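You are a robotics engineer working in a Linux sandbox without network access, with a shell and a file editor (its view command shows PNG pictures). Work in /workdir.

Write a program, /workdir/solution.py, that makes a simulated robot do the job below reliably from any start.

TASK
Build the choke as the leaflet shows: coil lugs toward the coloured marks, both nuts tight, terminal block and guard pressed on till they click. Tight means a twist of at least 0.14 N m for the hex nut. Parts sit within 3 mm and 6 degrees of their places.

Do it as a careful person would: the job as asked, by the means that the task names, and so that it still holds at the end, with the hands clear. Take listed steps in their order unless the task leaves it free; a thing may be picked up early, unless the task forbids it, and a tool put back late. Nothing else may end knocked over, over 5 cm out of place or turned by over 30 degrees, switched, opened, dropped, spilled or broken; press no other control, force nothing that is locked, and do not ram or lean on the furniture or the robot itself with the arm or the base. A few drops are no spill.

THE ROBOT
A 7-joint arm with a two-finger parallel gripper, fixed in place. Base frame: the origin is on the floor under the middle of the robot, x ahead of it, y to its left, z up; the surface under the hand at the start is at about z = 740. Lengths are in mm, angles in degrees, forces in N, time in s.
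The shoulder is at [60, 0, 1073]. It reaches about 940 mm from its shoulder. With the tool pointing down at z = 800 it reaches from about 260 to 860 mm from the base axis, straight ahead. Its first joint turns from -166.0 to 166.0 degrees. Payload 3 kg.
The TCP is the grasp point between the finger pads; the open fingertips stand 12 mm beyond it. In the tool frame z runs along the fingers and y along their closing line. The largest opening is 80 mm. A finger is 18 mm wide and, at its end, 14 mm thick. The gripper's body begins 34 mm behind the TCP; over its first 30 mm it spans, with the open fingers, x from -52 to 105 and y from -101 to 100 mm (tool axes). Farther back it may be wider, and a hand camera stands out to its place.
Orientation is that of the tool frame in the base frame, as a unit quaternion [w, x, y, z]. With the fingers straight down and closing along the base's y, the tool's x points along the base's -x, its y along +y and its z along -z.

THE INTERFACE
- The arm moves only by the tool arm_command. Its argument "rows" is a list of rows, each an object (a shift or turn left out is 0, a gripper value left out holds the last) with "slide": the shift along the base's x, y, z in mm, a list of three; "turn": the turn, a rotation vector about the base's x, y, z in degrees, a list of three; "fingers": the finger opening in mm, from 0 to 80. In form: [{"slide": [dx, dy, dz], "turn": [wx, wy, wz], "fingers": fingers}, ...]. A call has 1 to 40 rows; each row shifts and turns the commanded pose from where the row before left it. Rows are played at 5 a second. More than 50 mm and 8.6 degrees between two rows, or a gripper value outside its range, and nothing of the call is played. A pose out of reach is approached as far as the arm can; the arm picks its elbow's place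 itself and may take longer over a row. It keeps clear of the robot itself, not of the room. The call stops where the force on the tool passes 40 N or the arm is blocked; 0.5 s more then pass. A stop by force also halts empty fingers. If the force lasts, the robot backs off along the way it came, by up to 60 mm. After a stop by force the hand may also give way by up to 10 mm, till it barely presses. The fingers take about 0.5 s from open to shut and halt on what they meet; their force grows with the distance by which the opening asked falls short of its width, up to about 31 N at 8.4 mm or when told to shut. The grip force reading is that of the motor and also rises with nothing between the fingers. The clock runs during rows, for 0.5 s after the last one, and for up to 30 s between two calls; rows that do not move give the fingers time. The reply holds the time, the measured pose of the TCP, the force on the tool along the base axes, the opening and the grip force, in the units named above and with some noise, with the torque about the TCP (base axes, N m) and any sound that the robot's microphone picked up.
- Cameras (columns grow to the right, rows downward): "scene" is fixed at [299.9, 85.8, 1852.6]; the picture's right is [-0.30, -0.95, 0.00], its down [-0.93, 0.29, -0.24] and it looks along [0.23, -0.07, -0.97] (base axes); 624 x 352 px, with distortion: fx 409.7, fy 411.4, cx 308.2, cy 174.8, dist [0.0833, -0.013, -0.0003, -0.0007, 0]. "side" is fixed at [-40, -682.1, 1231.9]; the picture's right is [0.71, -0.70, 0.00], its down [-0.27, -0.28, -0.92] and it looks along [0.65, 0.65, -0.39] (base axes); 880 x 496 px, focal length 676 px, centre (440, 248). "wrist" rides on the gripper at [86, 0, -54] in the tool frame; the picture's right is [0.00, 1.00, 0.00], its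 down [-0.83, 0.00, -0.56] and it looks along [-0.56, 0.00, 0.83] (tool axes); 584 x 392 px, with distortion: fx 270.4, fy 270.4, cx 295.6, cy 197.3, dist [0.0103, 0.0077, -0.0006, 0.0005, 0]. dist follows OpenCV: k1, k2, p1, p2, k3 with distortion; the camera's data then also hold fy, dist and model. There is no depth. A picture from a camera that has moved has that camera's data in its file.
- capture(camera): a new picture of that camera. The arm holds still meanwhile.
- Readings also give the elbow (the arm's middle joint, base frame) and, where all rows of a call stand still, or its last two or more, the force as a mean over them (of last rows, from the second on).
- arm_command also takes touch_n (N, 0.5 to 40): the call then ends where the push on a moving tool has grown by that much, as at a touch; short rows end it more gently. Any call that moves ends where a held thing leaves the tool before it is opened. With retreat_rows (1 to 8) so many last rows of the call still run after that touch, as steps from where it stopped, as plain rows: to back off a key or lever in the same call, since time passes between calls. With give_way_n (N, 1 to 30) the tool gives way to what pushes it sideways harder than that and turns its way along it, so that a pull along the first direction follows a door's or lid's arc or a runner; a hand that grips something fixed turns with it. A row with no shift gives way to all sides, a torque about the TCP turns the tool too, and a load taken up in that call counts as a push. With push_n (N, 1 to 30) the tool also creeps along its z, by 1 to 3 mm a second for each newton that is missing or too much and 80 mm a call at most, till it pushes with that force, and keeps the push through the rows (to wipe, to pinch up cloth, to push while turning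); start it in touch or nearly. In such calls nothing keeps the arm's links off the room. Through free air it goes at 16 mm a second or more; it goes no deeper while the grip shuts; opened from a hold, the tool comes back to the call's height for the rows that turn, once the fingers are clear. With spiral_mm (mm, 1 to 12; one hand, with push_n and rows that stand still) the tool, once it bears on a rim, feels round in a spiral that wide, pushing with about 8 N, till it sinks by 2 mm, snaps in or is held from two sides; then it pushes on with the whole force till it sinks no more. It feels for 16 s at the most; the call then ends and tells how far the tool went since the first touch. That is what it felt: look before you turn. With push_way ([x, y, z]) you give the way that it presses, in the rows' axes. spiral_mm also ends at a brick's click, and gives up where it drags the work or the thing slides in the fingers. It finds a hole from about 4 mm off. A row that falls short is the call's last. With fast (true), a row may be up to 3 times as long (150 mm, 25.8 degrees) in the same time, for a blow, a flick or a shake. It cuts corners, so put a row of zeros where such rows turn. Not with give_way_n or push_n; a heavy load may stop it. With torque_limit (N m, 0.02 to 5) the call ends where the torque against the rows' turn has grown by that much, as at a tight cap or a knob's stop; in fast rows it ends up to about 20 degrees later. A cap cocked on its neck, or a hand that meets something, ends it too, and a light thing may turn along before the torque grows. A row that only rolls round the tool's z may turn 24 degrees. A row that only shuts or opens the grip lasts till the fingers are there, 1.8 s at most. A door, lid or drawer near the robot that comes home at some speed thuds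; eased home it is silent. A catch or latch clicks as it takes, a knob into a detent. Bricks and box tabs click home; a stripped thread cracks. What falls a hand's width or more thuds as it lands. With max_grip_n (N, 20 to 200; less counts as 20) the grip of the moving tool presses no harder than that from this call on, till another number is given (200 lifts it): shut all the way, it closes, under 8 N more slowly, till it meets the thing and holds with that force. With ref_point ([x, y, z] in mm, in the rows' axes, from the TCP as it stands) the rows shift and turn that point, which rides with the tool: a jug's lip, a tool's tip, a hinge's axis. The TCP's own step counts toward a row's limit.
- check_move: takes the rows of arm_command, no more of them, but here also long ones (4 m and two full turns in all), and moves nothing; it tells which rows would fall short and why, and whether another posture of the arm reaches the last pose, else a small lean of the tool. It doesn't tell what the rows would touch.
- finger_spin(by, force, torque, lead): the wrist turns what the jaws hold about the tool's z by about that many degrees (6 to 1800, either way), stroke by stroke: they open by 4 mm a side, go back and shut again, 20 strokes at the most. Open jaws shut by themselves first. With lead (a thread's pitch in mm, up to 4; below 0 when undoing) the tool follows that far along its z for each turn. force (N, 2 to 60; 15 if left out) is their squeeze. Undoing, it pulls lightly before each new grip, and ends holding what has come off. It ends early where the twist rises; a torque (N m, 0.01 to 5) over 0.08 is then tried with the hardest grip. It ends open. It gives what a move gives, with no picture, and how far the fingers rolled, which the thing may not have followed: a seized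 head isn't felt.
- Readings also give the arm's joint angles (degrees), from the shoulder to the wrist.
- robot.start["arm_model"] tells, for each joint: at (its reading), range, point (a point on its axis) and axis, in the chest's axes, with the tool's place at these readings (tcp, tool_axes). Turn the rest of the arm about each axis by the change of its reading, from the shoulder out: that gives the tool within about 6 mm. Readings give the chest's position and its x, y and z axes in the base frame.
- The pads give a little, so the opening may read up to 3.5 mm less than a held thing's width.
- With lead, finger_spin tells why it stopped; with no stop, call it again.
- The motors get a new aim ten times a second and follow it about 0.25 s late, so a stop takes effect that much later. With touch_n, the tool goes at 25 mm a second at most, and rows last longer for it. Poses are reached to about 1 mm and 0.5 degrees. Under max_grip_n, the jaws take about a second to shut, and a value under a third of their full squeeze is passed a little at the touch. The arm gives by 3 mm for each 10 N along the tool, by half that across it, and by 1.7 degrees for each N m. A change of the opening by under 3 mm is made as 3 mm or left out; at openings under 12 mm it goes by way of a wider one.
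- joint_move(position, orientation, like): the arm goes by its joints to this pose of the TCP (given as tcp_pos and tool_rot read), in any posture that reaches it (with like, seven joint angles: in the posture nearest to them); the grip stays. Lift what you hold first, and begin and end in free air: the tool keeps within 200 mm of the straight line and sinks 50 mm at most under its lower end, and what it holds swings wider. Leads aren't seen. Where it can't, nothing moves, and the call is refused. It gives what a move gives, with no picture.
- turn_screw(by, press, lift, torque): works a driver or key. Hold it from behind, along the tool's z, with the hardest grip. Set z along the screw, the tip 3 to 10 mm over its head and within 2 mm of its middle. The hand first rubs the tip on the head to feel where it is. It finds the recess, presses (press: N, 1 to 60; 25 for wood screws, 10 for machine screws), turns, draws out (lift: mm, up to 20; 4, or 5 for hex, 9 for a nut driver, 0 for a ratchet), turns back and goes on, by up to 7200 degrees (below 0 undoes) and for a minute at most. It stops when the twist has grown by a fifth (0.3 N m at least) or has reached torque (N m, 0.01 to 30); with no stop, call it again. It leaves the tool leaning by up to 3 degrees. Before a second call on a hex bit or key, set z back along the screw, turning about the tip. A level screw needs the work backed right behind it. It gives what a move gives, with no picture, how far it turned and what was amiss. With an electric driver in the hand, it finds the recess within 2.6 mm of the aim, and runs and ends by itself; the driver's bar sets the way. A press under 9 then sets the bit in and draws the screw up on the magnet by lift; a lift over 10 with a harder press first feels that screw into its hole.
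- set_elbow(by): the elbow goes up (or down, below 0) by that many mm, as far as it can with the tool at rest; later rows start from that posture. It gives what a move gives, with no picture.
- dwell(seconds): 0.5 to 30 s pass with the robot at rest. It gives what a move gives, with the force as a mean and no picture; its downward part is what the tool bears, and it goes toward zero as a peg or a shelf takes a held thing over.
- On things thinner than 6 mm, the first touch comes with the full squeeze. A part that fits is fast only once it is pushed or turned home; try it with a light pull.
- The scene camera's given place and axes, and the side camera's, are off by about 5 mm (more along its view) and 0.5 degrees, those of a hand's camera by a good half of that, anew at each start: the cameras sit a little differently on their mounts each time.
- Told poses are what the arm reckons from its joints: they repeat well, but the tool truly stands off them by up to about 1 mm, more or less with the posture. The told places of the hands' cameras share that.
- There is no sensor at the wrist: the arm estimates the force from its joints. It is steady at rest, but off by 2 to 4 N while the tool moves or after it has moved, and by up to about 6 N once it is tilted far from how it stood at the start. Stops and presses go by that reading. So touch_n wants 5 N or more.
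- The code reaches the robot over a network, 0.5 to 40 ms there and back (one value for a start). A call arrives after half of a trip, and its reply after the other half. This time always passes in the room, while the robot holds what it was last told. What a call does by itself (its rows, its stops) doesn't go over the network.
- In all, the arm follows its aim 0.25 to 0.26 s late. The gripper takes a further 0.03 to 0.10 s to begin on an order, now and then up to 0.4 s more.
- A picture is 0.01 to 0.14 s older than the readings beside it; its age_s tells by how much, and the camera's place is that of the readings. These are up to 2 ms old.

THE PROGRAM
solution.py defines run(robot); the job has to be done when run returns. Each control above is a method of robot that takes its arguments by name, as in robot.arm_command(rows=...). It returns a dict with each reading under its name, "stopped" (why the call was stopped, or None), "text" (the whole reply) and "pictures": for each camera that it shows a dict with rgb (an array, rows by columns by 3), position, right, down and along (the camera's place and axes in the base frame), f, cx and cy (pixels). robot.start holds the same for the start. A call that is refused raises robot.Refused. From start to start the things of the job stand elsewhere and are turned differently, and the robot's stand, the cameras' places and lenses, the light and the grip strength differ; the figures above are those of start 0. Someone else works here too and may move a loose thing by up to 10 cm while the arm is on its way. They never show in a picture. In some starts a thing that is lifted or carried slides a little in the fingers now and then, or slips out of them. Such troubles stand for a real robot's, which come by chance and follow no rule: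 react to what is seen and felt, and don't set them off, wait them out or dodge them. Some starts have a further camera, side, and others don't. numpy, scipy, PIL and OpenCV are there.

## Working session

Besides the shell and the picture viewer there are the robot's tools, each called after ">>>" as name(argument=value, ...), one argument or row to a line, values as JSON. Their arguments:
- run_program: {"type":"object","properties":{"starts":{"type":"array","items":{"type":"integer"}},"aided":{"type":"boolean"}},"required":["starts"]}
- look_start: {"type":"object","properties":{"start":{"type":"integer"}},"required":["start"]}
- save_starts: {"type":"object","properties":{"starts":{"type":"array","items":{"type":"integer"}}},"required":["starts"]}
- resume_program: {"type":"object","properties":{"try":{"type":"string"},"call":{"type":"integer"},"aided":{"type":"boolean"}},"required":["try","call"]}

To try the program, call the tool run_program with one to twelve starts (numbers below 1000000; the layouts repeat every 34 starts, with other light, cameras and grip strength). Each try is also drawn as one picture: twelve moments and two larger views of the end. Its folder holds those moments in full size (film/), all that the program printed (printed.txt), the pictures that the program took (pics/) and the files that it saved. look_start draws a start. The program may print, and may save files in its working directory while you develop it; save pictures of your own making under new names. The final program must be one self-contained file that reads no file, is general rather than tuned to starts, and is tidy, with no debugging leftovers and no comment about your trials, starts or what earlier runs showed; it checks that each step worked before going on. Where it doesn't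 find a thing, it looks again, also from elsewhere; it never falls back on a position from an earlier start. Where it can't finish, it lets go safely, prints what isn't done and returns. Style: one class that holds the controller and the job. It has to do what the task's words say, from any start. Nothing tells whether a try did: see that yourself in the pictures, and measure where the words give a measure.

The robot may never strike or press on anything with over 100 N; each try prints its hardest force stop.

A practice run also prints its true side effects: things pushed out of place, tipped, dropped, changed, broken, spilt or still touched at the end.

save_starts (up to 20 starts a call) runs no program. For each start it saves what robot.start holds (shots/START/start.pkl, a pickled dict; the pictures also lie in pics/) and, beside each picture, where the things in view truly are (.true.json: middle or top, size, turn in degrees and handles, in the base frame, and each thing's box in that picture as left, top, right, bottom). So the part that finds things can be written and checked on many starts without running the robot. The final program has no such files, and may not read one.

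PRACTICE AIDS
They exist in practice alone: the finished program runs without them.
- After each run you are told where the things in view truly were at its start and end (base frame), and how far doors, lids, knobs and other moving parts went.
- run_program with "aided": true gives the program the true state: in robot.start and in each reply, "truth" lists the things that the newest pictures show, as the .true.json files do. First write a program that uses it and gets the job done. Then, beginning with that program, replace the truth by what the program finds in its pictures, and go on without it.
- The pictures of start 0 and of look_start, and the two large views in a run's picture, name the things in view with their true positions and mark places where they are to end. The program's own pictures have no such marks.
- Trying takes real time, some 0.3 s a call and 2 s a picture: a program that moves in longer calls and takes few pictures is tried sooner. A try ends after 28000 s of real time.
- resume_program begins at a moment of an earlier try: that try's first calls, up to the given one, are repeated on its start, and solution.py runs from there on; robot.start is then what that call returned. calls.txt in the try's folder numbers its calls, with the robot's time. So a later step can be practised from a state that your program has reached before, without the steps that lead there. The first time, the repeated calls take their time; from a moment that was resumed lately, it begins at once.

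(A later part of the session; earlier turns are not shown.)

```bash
        self.grasp[:3, 3] += g.G[:3, 1] * (g.G[:3, 1] @ (g.G[:3, 3] - self.grasp[:3, 3]))
        self.grasp[:3, :3] = rotation(swing(self.grasp[:3, 1], g.G[:3, 1])) @ self.grasp[:3, :3]
        self.follow([shift(z=h) @ self.aim for h in (3, 10, 22, 38, 52, 60)])
        return True

    def above_ground(self, T, opening):
        """A pose of the tool, raised so far that the fingers don't touch the ground."""
        return shift(z=max(0, *(o.margin - clearance(fingers(round(opening)), T, o.shape, o.pose)
                                for o in self.ground))) @ T

    def let_go(self):
        self.held.pose = self.tool @ inv(self.grasp)
        self.held = None
        self.set_fingers(self.opening + 8)

    def set_down(self, release=None, up=None):
        """Sets the held part down on a board, at a planned pose of the tool or else as it hangs now."""
        part = self.held
        if release is None:
            part.pose = self.tool @ inv(self.grasp)
            up = upward(part)
            release = self.plan_set_down(part, self.grasp, self.width + 8, up, up)
            if release is None:
                release = self.plan_set_down(part, self.grasp, self.width + 8, up, self.grasp[:3, :3] @ -UP)
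            if release is None:
                raise RuntimeError(f'there is no place to set the {part.kind} down')
        self.travel(shift(z=45) @ release)
        self.move(shift(z=15) @ release, 10)
        self.move(self.above_ground(shift(z=-1.5) @ release, self.width + 8), 3, touch_n=6)
        self.let_go()
        self.move(self.aim @ shift(z=-45), 12)
        lying = pose(rotation(swing(part.pose[:3, :3] @ up, UP)) @ part.pose[:3, :3], part.pose[:3, 3])
        part.pose, part.views = lay_down(part.shape, lying, self.ground), []

    def choose(self, step):
        """The loose part that suits a step best; searches where none is known."""
        for _ in range(3):
            parts = [o for o in self.loose() if o.kind == step.kind and (o.colour == step.colour or not o.views)]
            parts.sort(key=lambda o: (o.colour != step.colour, gap(o.pose, self.core.pose)))
            if len(parts) > 1 and step.colour is None:
                return next((o for o in parts if self.plan_direct(o, step)), parts[0])
            if parts:
                return parts[0]
            self.search(step.kind)
        raise RuntimeError(f'no {step.kind} is to be found')

    def fetch(self, step):
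        """Takes a part for a step, held so that it can go on.  Moves it, or what is in the way, first if need be."""
        for _ in range(8):
            part = self.inspect(self.choose(step))
            for _ in range(2 if part and part.colour == step.colour else 0):
                g = self.plan_direct(part, step)
                self.note('direct', g and (g.width, g.lean, g.opening, g.cost))
                if g is None:
                    self.make_way(part, step)
                    break
                if self.take(part, g):
                    return
        raise RuntimeError(f'no {step.kind} could be taken')

    def make_way(self, part, step):
        """Moves a part to where, and turns it to how, it can be taken for its step; or moves a neighbour away."""
        near = [o for o in self.loose() if o is not part and clearance(o.shape, o.pose, part.shape, part.pose, 90) < 90]
        near += [o for o in self.loose() if o is not part and gap(o.pose, self.core.pose @ step.seat) < 130]
        for other in [part] + sorted(near, key=lambda o: gap(o.pose, part.pose) - o.shape.high[2]):
            purpose = step if other is part else None
            if other is not part:
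                other = self.plan_move(other) and self.inspect(other)
            for _ in range(2 if other else 0):
                g = self.plan_move(other, purpose)
                self.note('move', other.kind, g and (g.width, g.lean, g.opening, g.up, polar(self.arm, g.release)))
                if g is None:
                    break
                if self.take(other, g):
                    self.set_down(g.release @ inv(g.G) @ self.grasp, g.up)
                    return
        raise RuntimeError(f'the {part.kind} lies so that the hand cannot take it')

    # ------------------------------------------------------------ putting on

    def line_up(self, step, hover):
        """Looks past the held part from either side at what it goes onto, and gives the part's place."""
        views = []
        for side in (-1, 1):
            for back, aside in ((45, 65) if step.kind == 'bar' else (-30, 50), (0, 50), (-30, 25), (0, 0)):
                T = shift(*hover[:2, :2] @ (back, side * aside), 0) @ hover
                if self.reaches([T])[0] > 2 and self.room(T, self.opening, carrying=True) > 9:
                    break
            self.move(T) if views else self.travel(T)
            views.append(self.snap())
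            self.look_in_hand(views[-1])
        under = next((s for s in STEPS if s.kind == step.on), None)
        guide = self.built[under.name] if under else self.core
        found = fit(guide.shape, guide.pose, views, spread=(10, 10, .7, .15, .15, 3), others=self.others(guide))
        self.note('guide', untwist(inv(guide.pose) @ found.pose), found.share)
        if found.share < .25:
            self.find_core_again()
            raise RuntimeError(f'the {step.on} was not where it had been')
        return found.pose @ (shift(z=step.seat[2, 3] - under.seat[2, 3]) if under else step.seat)

    def find_core_again(self):
        """Measures the core's place anew, from higher up; what is built on it goes with it."""
        views = [self.look_at(self.core.pose[:3, 3], 330, roll, 15, but=self.core) for roll in (-50, 50)]
        known, self.things = self.things, []
        leads = self.leads('core', np.eye(4), views, self.plans(views, self.core.pose[:3, 3], 640), 2)
        self.things = known
        if leads:
            moved = max(leads, key=lambda o: o.rank).pose @ inv(self.core.pose)
            for o in [self.core, *self.built.values()]:
                o.pose = moved @ o.pose

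    def put_on(self, step):
        """Brings the held part to its place on the core and lets it go there."""
        part = self.held
        to_rim = step.rim - step.seat[2, 3] + KINDS[step.kind].half[2]
        over = max(STUD_TOP - step.rim + 18, 22)
        _, S, _ = self.way_for_held(step)
        seat = self.line_up(step, shift(z=to_rim + over) @ self.core.pose @ step.seat @ S @ self.grasp)
        seat = seat @ min(KINDS[step.kind].alike, key=lambda A: np.abs(seat @ A - part.pose)[:3, :3].sum())
        self.move(shift(z=to_rim + over) @ seat @ self.grasp)
        self.move(shift(z=to_rim + 6) @ seat @ self.grasp, 12)
        self.look_in_hand(self.snap())
        lift = THREAD_START if step.kind == 'nut' else self.way_for_held(step)[2]
        home = seat @ self.grasp
        self.settle(shift(z=to_rim + 2) @ home)
        self.insert(step, home, lift)
        self.let_go()
        part.pose, part.seated, part.margin = seat, True, .3
        self.built[step.name] = part

    def way_for_held(self, step):
        way = self.way_on(step, self.grasp, self.width + 8)
        if way is None:
            self.set_down()
            raise RuntimeError(f'the {step.kind} was not held so that it could go on')
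        return way

    def insert(self, step, home, lift):
        """Lowers the held part till it is so much above its seat; presses those that click."""
        home_too = lift == 0 or step.kind == 'nut'
        self.rise(home[2, 3] + lift - 2 * home_too - self.tool[2, 3], 3, touch_n=TOUCH)
        self.clicked = self.heard_click()
        self.note('insert', step.name, step_between(home, self.tool), 'lift', lift, self.reply['ft_force'])
        if self.tool[2, 3] - home[2, 3] - lift > 3 and home_too:
            self.follow([self.aim] * 3, push_n=TOUCH, spiral_mm=2.5)
            self.aim = self.tool
            self.clicked |= self.heard_click()
            self.note('spiral', step_between(home, self.tool), self.reply['text'].split('chest axes')[1][50:])
        if self.tool[2, 3] - home[2, 3] - lift > 3:
            raise RuntimeError(f'the {step.kind} caught on its way down')
        for force in (28, 36) if step.on != 'core' else ():
            if not self.clicked:
                self.rise(-16, 2, touch_n=force)
                self.clicked = self.heard_click()
                self.note('press', force, step_between(home, self.tool), self.reply['ft_force'], self.reply.get('heard'))
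                self.move(shift(z=.5) @ home, 4)

    def heard_click(self):
        return any(sound in str(self.reply.get('heard')) for sound in ('snap', 'click'))

    def check_seated(self, step):
        """Draws the hand back and looks whether the part is on its seat.  Presses it down if it stands high."""
        part = self.built[step.name]
        for attempt in range(3):
            self.follow([self.aim] + self.line(self.aim, shift(z=max(70, self.bench + STUD_TOP + 40 - self.aim[2, 3]))
                                               @ self.aim, 20), self.opening)
            self.set_fingers(80)
            views = [self.snap()]
            if attempt:
                views.append(self.look_at(part.pose[:3, 3], 200, but=self.core))
            heights = np.arange(0, step.rim - step.seat[2, 3] + 2 * KINDS[step.kind].half[2], 4)
            fits = [fit(part.shape, shift(z=h) @ part.pose, views, spread=(.3, .3, 5, 3, 3, 1), others=self.others(part))
                    for h in heights]
            found = fits[0] if fits[0].share > .55 else max(fits, key=lambda f: f.share * (f.proof > 0))
            height, tilt = found.pose[2, 3] - part.pose[2, 3], angle(found.pose[:3, 2], part.pose[:3, 2])
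            self.note('seated', untwist(inv(part.pose) @ found.pose), found.share, fits[0].share)
            if found.share > .3 and height < 2.5 and tilt < 5 and (step.on == 'core' or self.clicked or attempt == 2):
                return
            if found.share > .3 and (attempt or step.on != 'core'):
                self.press_down(step, found.pose)
        self.forget(part)
        raise RuntimeError(f'the {step.name} is not on its seat')

    def press_down(self, step, T):
        """Presses with the fingertips on top of a part that is at pose T, on its way to its seat."""
        opening = {'collar': 28, 'coil': 28}.get(step.kind, 0)
        top = apply(T, (0, 0, self.built[step.name].shape.high[2] * np.sign(T[2, 2])))
        poses = [pose((self.core.pose @ turn('z', a) @ DOWN)[:3, :3], top + FINGERTIP * UP) for a in (0, 180)]
        rest = self.others(self.built[step.name])
        for touch, spare in zip(poses, self.reaches(poses)):
            if spare > 3 and self.room(touch, opening, things=rest) > 0:
                self.travel(shift(z=60) @ touch, opening)
                self.move(shift(z=6) @ touch)
                depth = T[2, 3] - self.built[step.name].pose[2, 3] + (0 if step.on == 'core' else 14)
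                self.move(shift(z=-depth - 2) @ touch, 2, touch_n=12 if step.on == 'core' else 34)
                self.clicked |= self.heard_click()
                return

    # ------------------------------------------------------------ the nuts

    def see_nut(self, step, anew=False):
        """Measures the nut on its stud, between the open fingers.  Gives its height over its seat."""
        nut, view = self.built[step.name], self.snap()
        seat = pose(self.core.pose[:3, :3], (*nut.pose[:2, 3], self.core.pose[2, 3] + step.seat[2, 3]))
        spread = (.7, .7, 10, 1, 1, 30)
        found = fit(nut.shape, seat @ shift(z=nut.pose[2, 3] - seat[2, 3])
                    @ turn('z', heading(nut.pose[:3, 0]) - heading(seat[:3, 0])), [view], spread=spread)
        if anew or found.share < .55:
            found = max((fit(nut.shape, seat @ shift(z=h) @ turn('z', a), [view], spread=spread)
                         for h in range(0, 19, 2) for a in (0, 20, 40)), key=lambda f: f.share)
        self.note('nut', untwist(inv(self.core.pose @ step.seat) @ found.pose), found.share)
        if found.share < .35:
            raise RuntimeError('the nut is not seen on its stud')
        nut.pose = found.pose
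        return found.pose[2, 3] - seat[2, 3]

    def at_nut(self, nut, roll):
        """The tool's pose round a nut on its stud, for a roll of the wrist."""
        place = nut.pose[:3, 3] + 8 * UP
        return shift(*place) @ turn('z', heading(place - self.arm.points[0]) + roll) @ DOWN

    def roll_by(self, degrees):
        """Rolls the hand about the tool's axis; above 0 is the way that tightens."""
        count = int(abs(degrees) / 23) + 1
        return self.follow([self.aim @ turn('z', degrees * k / count) for k in range(1, count + 1)])

    def go_to_nut(self, step):
        """Brings the open fingers round a nut on its stud.  Gives its height over its seat."""
        nut = self.built[step.name]
        if gap(self.tool, nut.pose) > 22:
            T = self.at_nut(nut, np.clip(polar(self.arm, self.aim)[3], -40, 130))
            self.travel(shift(z=35) @ T, 26)
            self.move(shift(z=max(0, self.core.pose[2, 3] + STUD_TOP + 3 - T[2, 3])) @ T, 6, touch_n=TOUCH)
        self.set_fingers(26)
        return self.see_nut(step, anew=True)

    def grip_nut(self, nut):
        """Winds the wrist back and grips a nut by its flats.  Gives the degrees that the wrist can then turn."""
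        low, high = self.arm.range[6] + (14, -14)
        joint = self.reply['joint angles'][6]
        back = joint - low
        back -= (heading(self.aim[:3, 0]) + back - heading(nut.pose[:3, 0])) % 60
        self.roll_by(-back)
        self.move(self.at_nut(nut, polar(self.arm, self.aim)[3]), 3)
        self.set_fingers(0)
        self.note('grip', self.opening, self.reply['joint angles'][6])
        if not 10 < self.opening < 16:
            raise RuntimeError('the fingers missed the nut on its stud')
        return high - joint + back

    def release_nut(self, step, turned):
        nut = self.built[step.name]
        self.set_fingers(26)
        nut.pose = shift(z=-turned / 360 * THREAD_PITCH) @ nut.pose @ turn('z', -turned)
        return self.see_nut(step)

    def run_down(self, step):
        """Turns a nut down its thread till it is just short of the bar."""
        height = self.go_to_nut(step)
        for _ in range(18):
            if height < 1.5:
                return
            degrees = min(self.grip_nut(self.built[step.name]), (height - 1) / THREAD_PITCH * 360)
            self.roll_by(degrees)
            height = self.release_nut(step, degrees)
        raise RuntimeError('the nut does not go down its thread')

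    def tighten(self, step, stride):
        """Turns a nut till it holds against the jaws and prises them apart.  Gives the greatest twist, in N m."""
        self.go_to_nut(step)
        for _ in range(5):
            most, turned, twist_felt = self.grip_nut(self.built[step.name]), 0, 0.
            least = self.opening
            while turned + stride < most and self.opening < max(least + .9, 13.1):
                self.roll_by(stride)
                turned += stride
                least = min(least, self.opening)
                twist_felt = max(twist_felt, self.reply['wrist_torque'][2])
                self.note('  t', turned, self.opening, self.reply['wrist_torque'][2], self.reply.get('heard'))
            held_back = self.opening >= max(least + .9, 13.1)
            if self.release_nut(step, turned - 12 * held_back) < 2 and held_back:
                return twist_felt
        raise RuntimeError('the nut does not come tight')

    def fasten(self, step):
        """Runs a nut down.  With both down it tightens them in turn, as one alone would lever the bar up."""
        self.run_down(step)
        nuts = [s for s in STEPS if s.kind == 'nut' and s.name in self.built]
        if len(nuts) == 2:
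            for s, stride in zip(nuts[::-1] * 2, (20, 20, 5, 5)):
                if not any(self.tighten(s, stride) > TIGHT or stride > 5 for _ in range(3)):
                    raise RuntimeError(f'the {s.name} is not tight')
                self.rise(40)
        else:
            self.rise(40)

    # ------------------------------------------------------------ the job

    def back_off(self):
        """Draws the hand, and what it holds, clear of whatever it was at."""
        self.aim = self.aim if gap(self.aim, self.tool) < 3 else self.tool
        if not self.held and self.aim[2, 3] < self.bench + STUD_TOP + 30:
            self.set_fingers(self.opening + 8)
            self.move(self.aim @ shift(z=-30), 8)
        self.rise(max(0, self.bench + STUD_TOP + 60 - self.aim[2, 3]), 12)

    def attempt(self, name, action, times=8):
        """Tries an action till it works, backing off after each setback.  Tells whether it worked."""
        for count in range(times):
            try:
                if count:
                    self.back_off()
                if self.held and count % 3 == 0:
                    self.set_down()
                action()
                return True
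            except (RuntimeError, self.robot.Refused) as trouble:
                print(f'{name}: {trouble}')
                self.note('SETBACK', trouble)
        return False

    def do(self, step):
        self.note('STEP', step.name)
        if self.held and (self.held.kind, self.held.colour) != (step.kind, step.colour):
            self.set_down()
        if step.name not in self.built:
            if not self.held:
                self.fetch(step)
            self.put_on(step)
        if step.kind == 'nut':
            self.fasten(step)
        else:
            self.check_seated(step)

    def start_afresh(self):
        self.ground, self.things = self.ground[:1], []
        self.survey()

    def withdraw(self):
        """Leaves nothing in the fingers, and the hand well clear of the work."""
        self.back_off()
        self.rise(max(0, self.bench + 260 - self.aim[2, 3]))

    def run(self):
        done = 0
        if self.attempt('survey', self.start_afresh, 3):
            while done < len(STEPS) and self.attempt(STEPS[done].name, lambda: self.do(STEPS[done])):
                done += 1
        self.attempt('withdrawing', self.withdraw, 4)
        if done < len(STEPS):
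            print('Not done: ' + ', '.join(s.name for s in STEPS[done:]))
        else:
            print('The choke is built.')


def run(robot):
    ChokeBuilder(robot).run()
E
python3 - <<'E'
s=open('/workdir/src/b_parts.py').read()
s=s.replace("THREAD_PITCH = 1.25\n","THREAD_PITCH, THREAD_START = 1.25, 8.3  # a nut slides freely till it is so far over its seat\nTIGHT = .18  # N m, with a reserve\n")
open('/workdir/src/b_parts.py','w').write(s)
s=open('/workdir/src/f_control.py').read()
s=s.replace("points, directions, level = top_edges(kind, tuple(lie[2, :3].round()))","points, directions, level = top_edges(spec.shape, lie)")
s=s.replace("        self.held = self.grasp = self.width = None\n","        self.held = self.grasp = self.width = None\n        self.clicked = False\n")
open('/workdir/src/f_control.py','w').write(s)
E
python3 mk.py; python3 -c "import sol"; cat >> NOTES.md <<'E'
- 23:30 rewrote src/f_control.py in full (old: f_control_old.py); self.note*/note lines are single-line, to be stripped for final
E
```

```text
ef forearms(arm, joints):
    """For each posture, the middles of balls that cover the wrist and the forearm."""
    _, _, points, axes = forward(arm, joints)
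    wrist, elbow, side = points[:, 5], points[:, 3], axes[:, 5]
    return np.stack([wrist + k * (elbow - wrist) + s * side for k, s in
                     ((0, -65), (0, 0), (0, 65), (.25, -45), (.25, 45), (.5, 0), (.75, 0), (1, 0))], 1)
```

```bash
cd /workdir && ls && wc -l src/*.py && cat src/a_geometry.py src/b_parts.py
```

```text
M0.npy
M1.npy
__pycache__
cal0.pkl
dev.py
devsol.py
f2.py
f3.py
f4.py
f_control_old.py
fitdims.py
geo.py
log0.pkl
log1.pkl
mk.py
n.sh
pics
r2
runs
shots
show.py
sol.py
solution.py
src
start0
surv.py
sv.py
t1.py
t2.py
t3.py
tr.py
v
x.py
  196 src/a_geometry.py
  179 src/b_parts.py
  143 src/c_vision.py
  137 src/d_search.py
   71 src/e_arm.py
  937 src/f_control.py
 1663 total
"""Builds the three-phase choke that the leaflet shows, guided by the wrist camera.

Lengths are in mm and angles in degrees unless a name says otherwise.  A pose is a 4x4 matrix.
"""
from functools import lru_cache
from types import SimpleNamespace

import cv2
import numpy as np
from scipy.fft import fft2, ifft2, next_fast_len
from scipy.optimize import linprog
from scipy.spatial import ConvexHull
from scipy.spatial.transform import Rotation

UP = np.array([0., 0., 1.])


# ---------------------------------------------------------------- poses

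def pose(rot=None, pos=(0, 0, 0)):
    T = np.eye(4)
    if rot is not None:
        T[:3, :3] = rot
    T[:3, 3] = pos
    return T


def shift(x=0., y=0., z=0.):
    return pose(None, (x, y, z))


def turn(axis, degrees):
    i, j = {'x': (1, 2), 'y': (2, 0), 'z': (0, 1)}[axis]
    c, s = np.cos(np.radians(degrees)), np.sin(np.radians(degrees))
    T = np.eye(4)
    T[i, i], T[i, j], T[j, i], T[j, j] = c, -s, s, c
    return T


def inv(T):
    return pose(T[:3, :3].T, -T[:3, :3].T @ T[:3, 3])


def apply(T, points):
    return np.asarray(points, float) @ T[:3, :3].T + T[:3, 3]


def rotation(vector):
    return cv2.Rodrigues(np.radians(np.asarray(vector, float)))[0]


def rotvec(R):
    return np.degrees(Rotation.from_matrix(R[:3, :3]).as_rotvec())


def twist(x):
    return pose(rotation(x[3:]), x[:3])


def untwist(T):
    return np.r_[T[:3, 3], rotvec(T)]


def step_between(A, B):
    """The shift and the turn, along the base's axes, that take pose A to pose B."""
    return np.r_[B[:3, 3] - A[:3, 3], rotvec(B[:3, :3] @ A[:3, :3].T)]


def stepped(T, step):
    return pose(rotation(step[3:]) @ T[:3, :3], T[:3, 3] + step[:3])


def unit(v):
    return v / (np.linalg.norm(v, axis=-1, keepdims=True) + 1e-12)


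def angle(a, b):
    return np.degrees(np.arccos(np.clip(unit(a) @ unit(b), -1, 1)))


def swing(a, b):
    """The smallest turn that takes direction a to direction b, as a rotation vector."""
    return unit(np.cross(a, b)) * angle(a, b)


def heading(v):
    return np.degrees(np.arctan2(v[1], v[0]))


def wrap(degrees, middle=0.):
    return (degrees - middle + 180) % 360 - 180 + middle


def gap(A, B):
    return np.linalg.norm(A[:3, 3] - B[:3, 3])


# ---------------------------------------------------------------- shapes

def rect(x, y, w, d):
    return [(x - w / 2, y - d / 2), (x + w / 2, y - d / 2), (x + w / 2, y + d / 2), (x - w / 2, y + d / 2)]


def ngon(x, y, r, n=8, start=0.):
    return [(x + r * np.cos(a), y + r * np.sin(a)) for a in np.radians(start + np.arange(n) * 360 / n)]


def prism(corners, z0, z1):
    """The corners of an upright prism: those of its foot, then those of its top."""
    return np.array([(*p, z) for z in (z0, z1) for p in corners], float)


def taper(*levels):
    """The corners of a solid between rectangles given as (z, x0, x1, y0, y1)."""
    return np.array([(x, y, z) for z, x0, x1, y0, y1 in levels
                     for x, y in ((x0, y0), (x1, y0), (x1, y1), (x0, y1))], float)


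def loop(corners, z):
    return [((*a, z), (*b, z)) for a, b in zip(corners, corners[1:] + corners[:1])]


def cage(solid):
    """The edges of a prism or a taper."""
    n = len(solid) // 2
    return [(solid[a], solid[b]) for i in range(n)
            for a, b in ((i, (i + 1) % n), (n + i, n + (i + 1) % n), (i, n + i))]


def along_lines(lines, spacing):
    """Points spread along the lines, and the line's direction at each."""
    lines = np.array(lines, float)
    span = lines[:, 1] - lines[:, 0]
    counts = np.maximum(1, np.round(np.linalg.norm(span, axis=1) / spacing - .3)).astype(int)
    which = np.repeat(np.arange(len(lines)), counts)
    part = np.concatenate([(np.arange(n) + .75) / (n + .5) for n in counts])
    return lines[which, 0] + span[which] * part[:, None], unit(span[which])


def make_shape(solids, lines=None, posts=(), spacing=3.):
    """A body made of convex solids.  Lines and round posts (x, y, r, z0, z1) are what a camera sees of it."""
    faces = [np.unique(ConvexHull(s).equations.round(5), axis=0) for s in solids]
    most = max(map(len, faces))
    frame = [edge for s in solids for edge in cage(s)]
    corners = np.concatenate(solids)
    points, directions = along_lines(lines or frame, spacing)
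    return SimpleNamespace(
        solids=solids, corners=corners, low=corners.min(0), high=corners.max(0),
        planes=np.array([np.r_[f, np.tile(f[:1], (most - len(f), 1))] for f in faces]),
        frame=np.r_[corners, along_lines(frame, max(spacing, 4.))[0]],
        inner=np.concatenate([.3 * s.mean(0) + .7 * along_lines(cage(s), 3 * spacing)[0] for s in solids]),
        radius=np.linalg.norm(corners, axis=1).max(),
        points=points, directions=directions, posts=posts)


def outside(shape, points):
    """How far each point, given in the shape's frame, is outside it at least."""
    return (shape.planes[..., :3] @ points.T + shape.planes[..., 3:]).max(1).min(0)


def clearance(a, A, b, B, enough=30.):
    """The room between shape a at pose A and shape b at pose B; below 0 where they overlap."""
    room = enough
    if gap(A, B) < a.radius + b.radius + enough:
        for shape, points in ((b, apply(inv(B) @ A, a.frame)), (a, apply(inv(A) @ B, b.frame))):
            near = ((points > shape.low - enough) & (points < shape.high + enough)).all(1)
            if near.any():
                room = min(room, outside(shape, points[near]).min())
    return room


def hidden(shape, eye, points, grow):
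    """Which points the shape, grown by some mm, hides from the eye (all in the shape's frame)."""
    normals = shape.planes[..., :3]
    room = (grow - shape.planes[..., 3] - normals @ eye)[..., None]
    rate = normals @ (points - eye).T
    rate[np.abs(rate) < 1e-9] = 1e-9
    reach = room / rate
    enter = np.where(rate < 0, reach, 0).max(1).clip(0, None)
    leave = np.where(rate > 0, reach, 1).min(1).clip(None, 1)
    return (enter < leave).any(0)


def outline(shape, eye):
    """The points and directions of a shape's edges, with the sides of its posts as seen from the eye."""
    points, directions = [shape.points], [shape.directions]
    for x, y, r, z0, z1 in shape.posts:
        toward = eye[:2] - (x, y)
        half = np.arccos(min(r / (np.linalg.norm(toward) + 1e-9), 1))
        z = np.linspace(z0, z1, max(3, int((z1 - z0) / 3)))
        for a in np.arctan2(toward[1], toward[0]) + np.array([-half, half]):
            points.append(np.c_[np.full(len(z), x + r * np.cos(a)), np.full(len(z), y + r * np.sin(a)), z])
            directions.append(np.tile(UP, (len(z), 1)))
    return np.concatenate(points), np.concatenate(directions)


# ---------------------------------------------------------------- the parts and the hand

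LIMB_X = {'yellow': -62., 'green': 0., 'red': 62.}
STUD_X, STUD_TOP, LIMB_TOP, PIN_TOP = 105., 137., 90., 99.
THREAD_PITCH, THREAD_START = 1.25, 8.3  # a nut slides freely till it is so far over its seat
TIGHT = .18  # N m, with a reserve
BOARD_TOP = 8.


def core_shape():
    """The origin lies on the bench under the middle limb; the marks are on the side of -y."""
    solids = [prism(rect(0, 0, 250, 90), 0, 5.8), prism(rect(0, 0, 146, 24), 6, 27.5)]
    solids += [prism(rect(0, side * 13.4, 166, 2.8), 6, 24.5) for side in (-1, 1)]
    lines, posts = loop(rect(0, 0, 248.5, 88.7), 5.8), []
    for x in LIMB_X.values():
        solids.append(prism(rect(x, 0, 22, 24), 27.5, LIMB_TOP - .6))
        lines += cage(solids[-1]) + loop(rect(x, -37, 36, 14.9), 5.8)
    for side in (-1, 1):
        solids += [prism(ngon(side * STUD_X, 0, 4), 6, STUD_TOP - .3), prism(ngon(side * 62, 0, 3), 89, PIN_TOP - .6)]
        lines += loop(ngon(side * STUD_X, 0, 3.1, 10), STUD_TOP - .3) + loop(ngon(side * 62, 0, 2.9), PIN_TOP - .6)
        posts += [(side * STUD_X, 0, 3.9, 16, STUD_TOP - 4), (side * 62, 0, 3, LIMB_TOP + 1, PIN_TOP - 2)]
    return make_shape(solids, lines, posts)


def collar_shape():
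    walls = [rect(side * 18.3, 0, 13.4, 52) for side in (-1, 1)] + [rect(0, side * 19.3, 50, 13.4) for side in (-1, 1)]
    lines = cage(prism(rect(0, 0, 50, 52), -3.9, 3.9)) + cage(prism(rect(0, 0, 23, 25), -3.9, 3.9))
    return make_shape([prism(wall, -4, 4) for wall in walls], lines, spacing=2.5)


def coil_shape():
    """The lugs stand out toward -y, under the top flange."""
    flange = rect(0, 0, 48.2, 50.2)
    lugs = [rect(side * 12, -29, 7.2, 10) for side in (-1, 1)]
    solids = [prism(flange, 21.5, 23), prism(flange, -23, -21.5), prism(rect(0, 0, 45, 47), -21.5, 21.5)]
    lines = loop(flange, 23) + loop(rect(0, 0, 22.7, 24.7), 23) + loop(flange, -22)
    return make_shape(solids + [prism(lug, 17.6, 18.6) for lug in lugs],
                      lines + [edge for lug in lugs for edge in loop(lug, 18.6)], spacing=2.5)


def yoke_shape():
    body = prism(rect(0, 0, 145.6, 23.7), -10.9, 10.9)
    holes = [edge for x in (-62, 62) for z in (-11, 11) for edge in loop(ngon(x, 0, 3.6, 12), z)]
    return make_shape([body], cage(body) + holes)


def bar_shape():
    body = prism(rect(0, 0, 235.5, 23.6), -4, 4)
    pegs = [ngon(x, 0, 3, 10) for x in (-28, 28)]
    lines = cage(body) + [edge for peg in pegs for edge in loop(peg, 10.3)]
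    lines += [edge for x in (-STUD_X, STUD_X) for z in (-4, 4) for edge in loop(ngon(x, 0, 4.75, 16), z)]
    return make_shape([body] + [prism(peg, 4, 10.5) for peg in pegs], lines, [(x, 0, 3, 5, 9) for x in (-28, 28)])


def nut_shape():
    """Two of its flats face along y."""
    body = prism(ngon(0, 0, 7.5, 6), -6, 6)
    bore = ngon(0, 0, 4.2, 16)
    return make_shape([body], cage(body) + loop(bore, -6) + loop(bore, 6), spacing=1.6)


def block_shape():
    solids = [prism(rect(0, 0, 90, 32), -7, 7)] + [prism(rect(x, 0, 3, 25.8), 7, 17) for x in (-40, -13.5, 13.5, 40)]
    lines = [edge for s in solids for edge in cage(s)]
    for x in (-27, 0, 27):
        lines += loop(rect(x, 0, 12.4, 24.3), 8.4)
        solids += [prism(ngon(x, y, 4.2), 7, 12) for y in (-6, 6)]
    return make_shape(solids, lines)


def guard_shape():
    return make_shape([prism(rect(0, 0, 89.9, 33), -7.4, 7.4)])


def board_shape(length):
    return make_shape([prism(rect(0, 0, length, 270), 0, BOARD_TOP)], loop(rect(0, 0, length, 270), BOARD_TOP), spacing=8.)


def spanner_shape():
    """The spanner on its two rests."""
    shank, ring = rect(0, 0, 125, 12), ngon(73, 0, 10.5, 12)
    rests = [prism(rect(x, 0, 8, 50), 0, 16) for x in (-40, 40)]
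    solids = [prism(shank, 0, 22), prism(ring, 0, 25), prism(ngon(-77, 0, 16), 0, 24)]
    return make_shape(rests + solids, [e for rest in rests for e in cage(rest)] + loop(shank, 21)[::2] + loop(ring, 23))


def leaflet_shape():
    """The leaflet leans back, toward +y, from the line of its foot."""
    sheet = apply(turn('x', -30), prism(rect(0, 2, 420, 4), 0, 324)) + 3 * UP
    foot = prism(rect(0, 90, 420, 180), 0, 3)
    return make_shape([sheet, foot], [(sheet[a], sheet[b]) for a, b in ((0, 1), (0, 4), (1, 5))], spacing=8.)


def turns(axis, count):
    return [turn(axis, k * 360 / count) for k in range(count)]


def both_ways_up(poses):
    return poses + [T @ turn('x', 180) for T in poses]


def kind(shape, size, alike, paint, grips=(), count=1, lies=(), near=()):
    """size: of its main body; alike: the turns that leave it the same; paint: the least share of each colour on it;
    grips: (closing line, width, where); lies: the turns, other than upright, in which it can lie still;
    near: the turns about its z after which it looks nearly the same."""
    return SimpleNamespace(shape=shape, half=np.array(size) / 2, alike=alike, paint=paint, count=count, near=near,
                           lies=[np.eye(4)] + [turn(*lie) for lie in lies],
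                           grips=[(np.array(line, float), width, np.array(at, float)) for line, width, at in grips])


X, Y, Z, MIDDLE = (1, 0, 0), (0, 1, 0), (0, 0, 1), (0, 0, 0)
ONE_WAY, TWO_WAYS, FOUR_WAYS = [np.eye(4)], turns('z', 2), both_ways_up(turns('z', 2))
ON_SIDE, UPSIDE_DOWN = ('x', 90), ('x', 180)
KINDS = {
    'core': kind(core_shape(), (250, 90, 0), ONE_WAY, {}, near=(180,)),
    'long board': kind(board_shape(330), (330, 270, 0), TWO_WAYS, {'grey': .4}),
    'short board': kind(board_shape(300), (300, 270, 0), TWO_WAYS, {'grey': .4}),
    'leaflet': kind(leaflet_shape(), (420, 180, 0), ONE_WAY, {'cream': .4}),
    'spanner': kind(spanner_shape(), (172, 50, 0), ONE_WAY, {'grey': .4}, near=(180,)),
    'coil': kind(coil_shape(), (48, 50, 46), ONE_WAY, {'cream': .15}, [(Y, 59, (0, -4.5, 17)), (X, 48, (0, 0, 14))],
                 3, [ON_SIDE, UPSIDE_DOWN, ('x', -90), ('y', 90), ('y', -90)], (90, 180, 270)),
    'collar': kind(collar_shape(), (50, 52, 8), FOUR_WAYS, {'brown': .6}, [(Y, 52, MIDDLE), (X, 50, MIDDLE)], 6, near=(90,)),
    'bar': kind(bar_shape(), (236, 24, 8), TWO_WAYS, {'grey': .4}, [(Y, 24, MIDDLE)], lies=[ON_SIDE, UPSIDE_DOWN]),
    'yoke': kind(yoke_shape(), (146, 24, 22), FOUR_WAYS, {'grey': .4}, [(Y, 24, MIDDLE), (Z, 22, MIDDLE)],
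                 lies=[ON_SIDE]),
    'block': kind(block_shape(), (90, 32, 14), TWO_WAYS, {'black': .25}, [(Y, 32, MIDDLE)], lies=[ON_SIDE, UPSIDE_DOWN]),
    'guard': kind(guard_shape(), (90, 33, 15), TWO_WAYS, {'brown': .6}, [(Y, 33, MIDDLE)], lies=[ON_SIDE]),
    'nut': kind(nut_shape(), (14, 14, 12), both_ways_up(turns('z', 6)), {'grey': .3},
                [(T[:3, axis], width, MIDDLE) for axis, width in ((1, 13), (0, 15)) for T in turns('z', 6)[:3]],
                2, [ON_SIDE]),
}
PARTS = [name for name, spec in KINDS.items() if spec.grips]
FURNITURE = ['long board', 'short board', 'leaflet', 'spanner']
BENCH = make_shape([prism(rect(0, 0, 4000, 4000), -30, 0)], spacing=4000)
WINDING = np.concatenate([along_lines(loop(rect(0, 0, 43, 45), z), 6)[0] for z in (-12, -4, 4)])
MARK = along_lines(loop(rect(0, -37, 26, 8), 5.8), 4)[0]


def step(name, kind, seat, rim, on='core', colour=None):
    """seat: the part's place in the core's frame; rim: the height at which it meets what guides it there."""
    return SimpleNamespace(name=name, kind=kind, seat=shift(*seat), rim=rim, on=on, colour=colour)


STEPS = (
    [step(f'lower collar at the {c} mark', 'collar', (x, 0, 32), LIMB_TOP) for c, x in LIMB_X.items()]
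    + [step(f'{c} coil', 'coil', (x, 0, 59), LIMB_TOP, colour=c) for c, x in LIMB_X.items()]
    + [step(f'upper collar at the {c} mark', 'collar', (x, 0, 86), LIMB_TOP) for c, x in LIMB_X.items()]
    + [step('iron yoke', 'yoke', (0, 0, 101), PIN_TOP), step('clamp bar', 'bar', (0, 0, 116), STUD_TOP)]
    + [step(f'nut at the {c} end', 'nut', (x, 0, 126), STUD_TOP) for c, x in (('yellow', -STUD_X), ('red', STUD_X))]
    + [step('terminal block', 'block', (0, 0, 127), 127., on='bar'),
       step('terminal guard', 'guard', (0, 0, 141.5), 144., on='block')])

DOWN = turn('y', 180)
FINGERTIP, PAD_MIDDLE = 12., 3.
CAMERA = shift(85.4, 0, -54.4) @ turn('y', -34.27) @ turn('z', 90)
PALM = make_shape([
    taper((-34, -17, 17, -101, 100), (-62, -24, 24, -104, 102)),
    taper((-62, -24, 24, -104, 102), (-100, -31, 31, -104, 102)),
    taper((-43, -52, -24, -22, 22), (-88, -52, -24, -22, 22)),
    apply(CAMERA, prism(rect(0, 0, 26, 26), -25, 0)),
    taper((-61, 78, 90, -6, 6), (-85, 18, 30, -6, 6)),
    taper((-100, -46, 46, -90, 50), (-160, -46, 46, -90, 50)),
    prism(ngon(0, 0, 56), -285, -160)], spacing=8.)


@lru_cache(maxsize=None)
def fingers(opening):
    pieces = (taper((FINGERTIP, -9, 9, 0, 14), (-7, -9, 9, 0, 15)),
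              taper((-7, -9, 9, 6, 15), (-26, -10.5, 10.5, 17, 26.5)),
              taper((-26, -10.5, 10.5, 17, 26.5), (-34, -10.5, 10.5, 0, 26.5)))
    return make_shape([(piece + (0, opening / 2, 0)) * (1, side, 1) for piece in pieces for side in (-1, 1)])


def thing(kind, T, shape=None, margin=3.):
    """Something in the room.  margin: the room that the hand leaves around it; views: close pictures of it."""
    return SimpleNamespace(kind=kind, pose=T, shape=shape or KINDS[kind].shape, margin=margin, colour=None,
                           seated=False, views=[])
```

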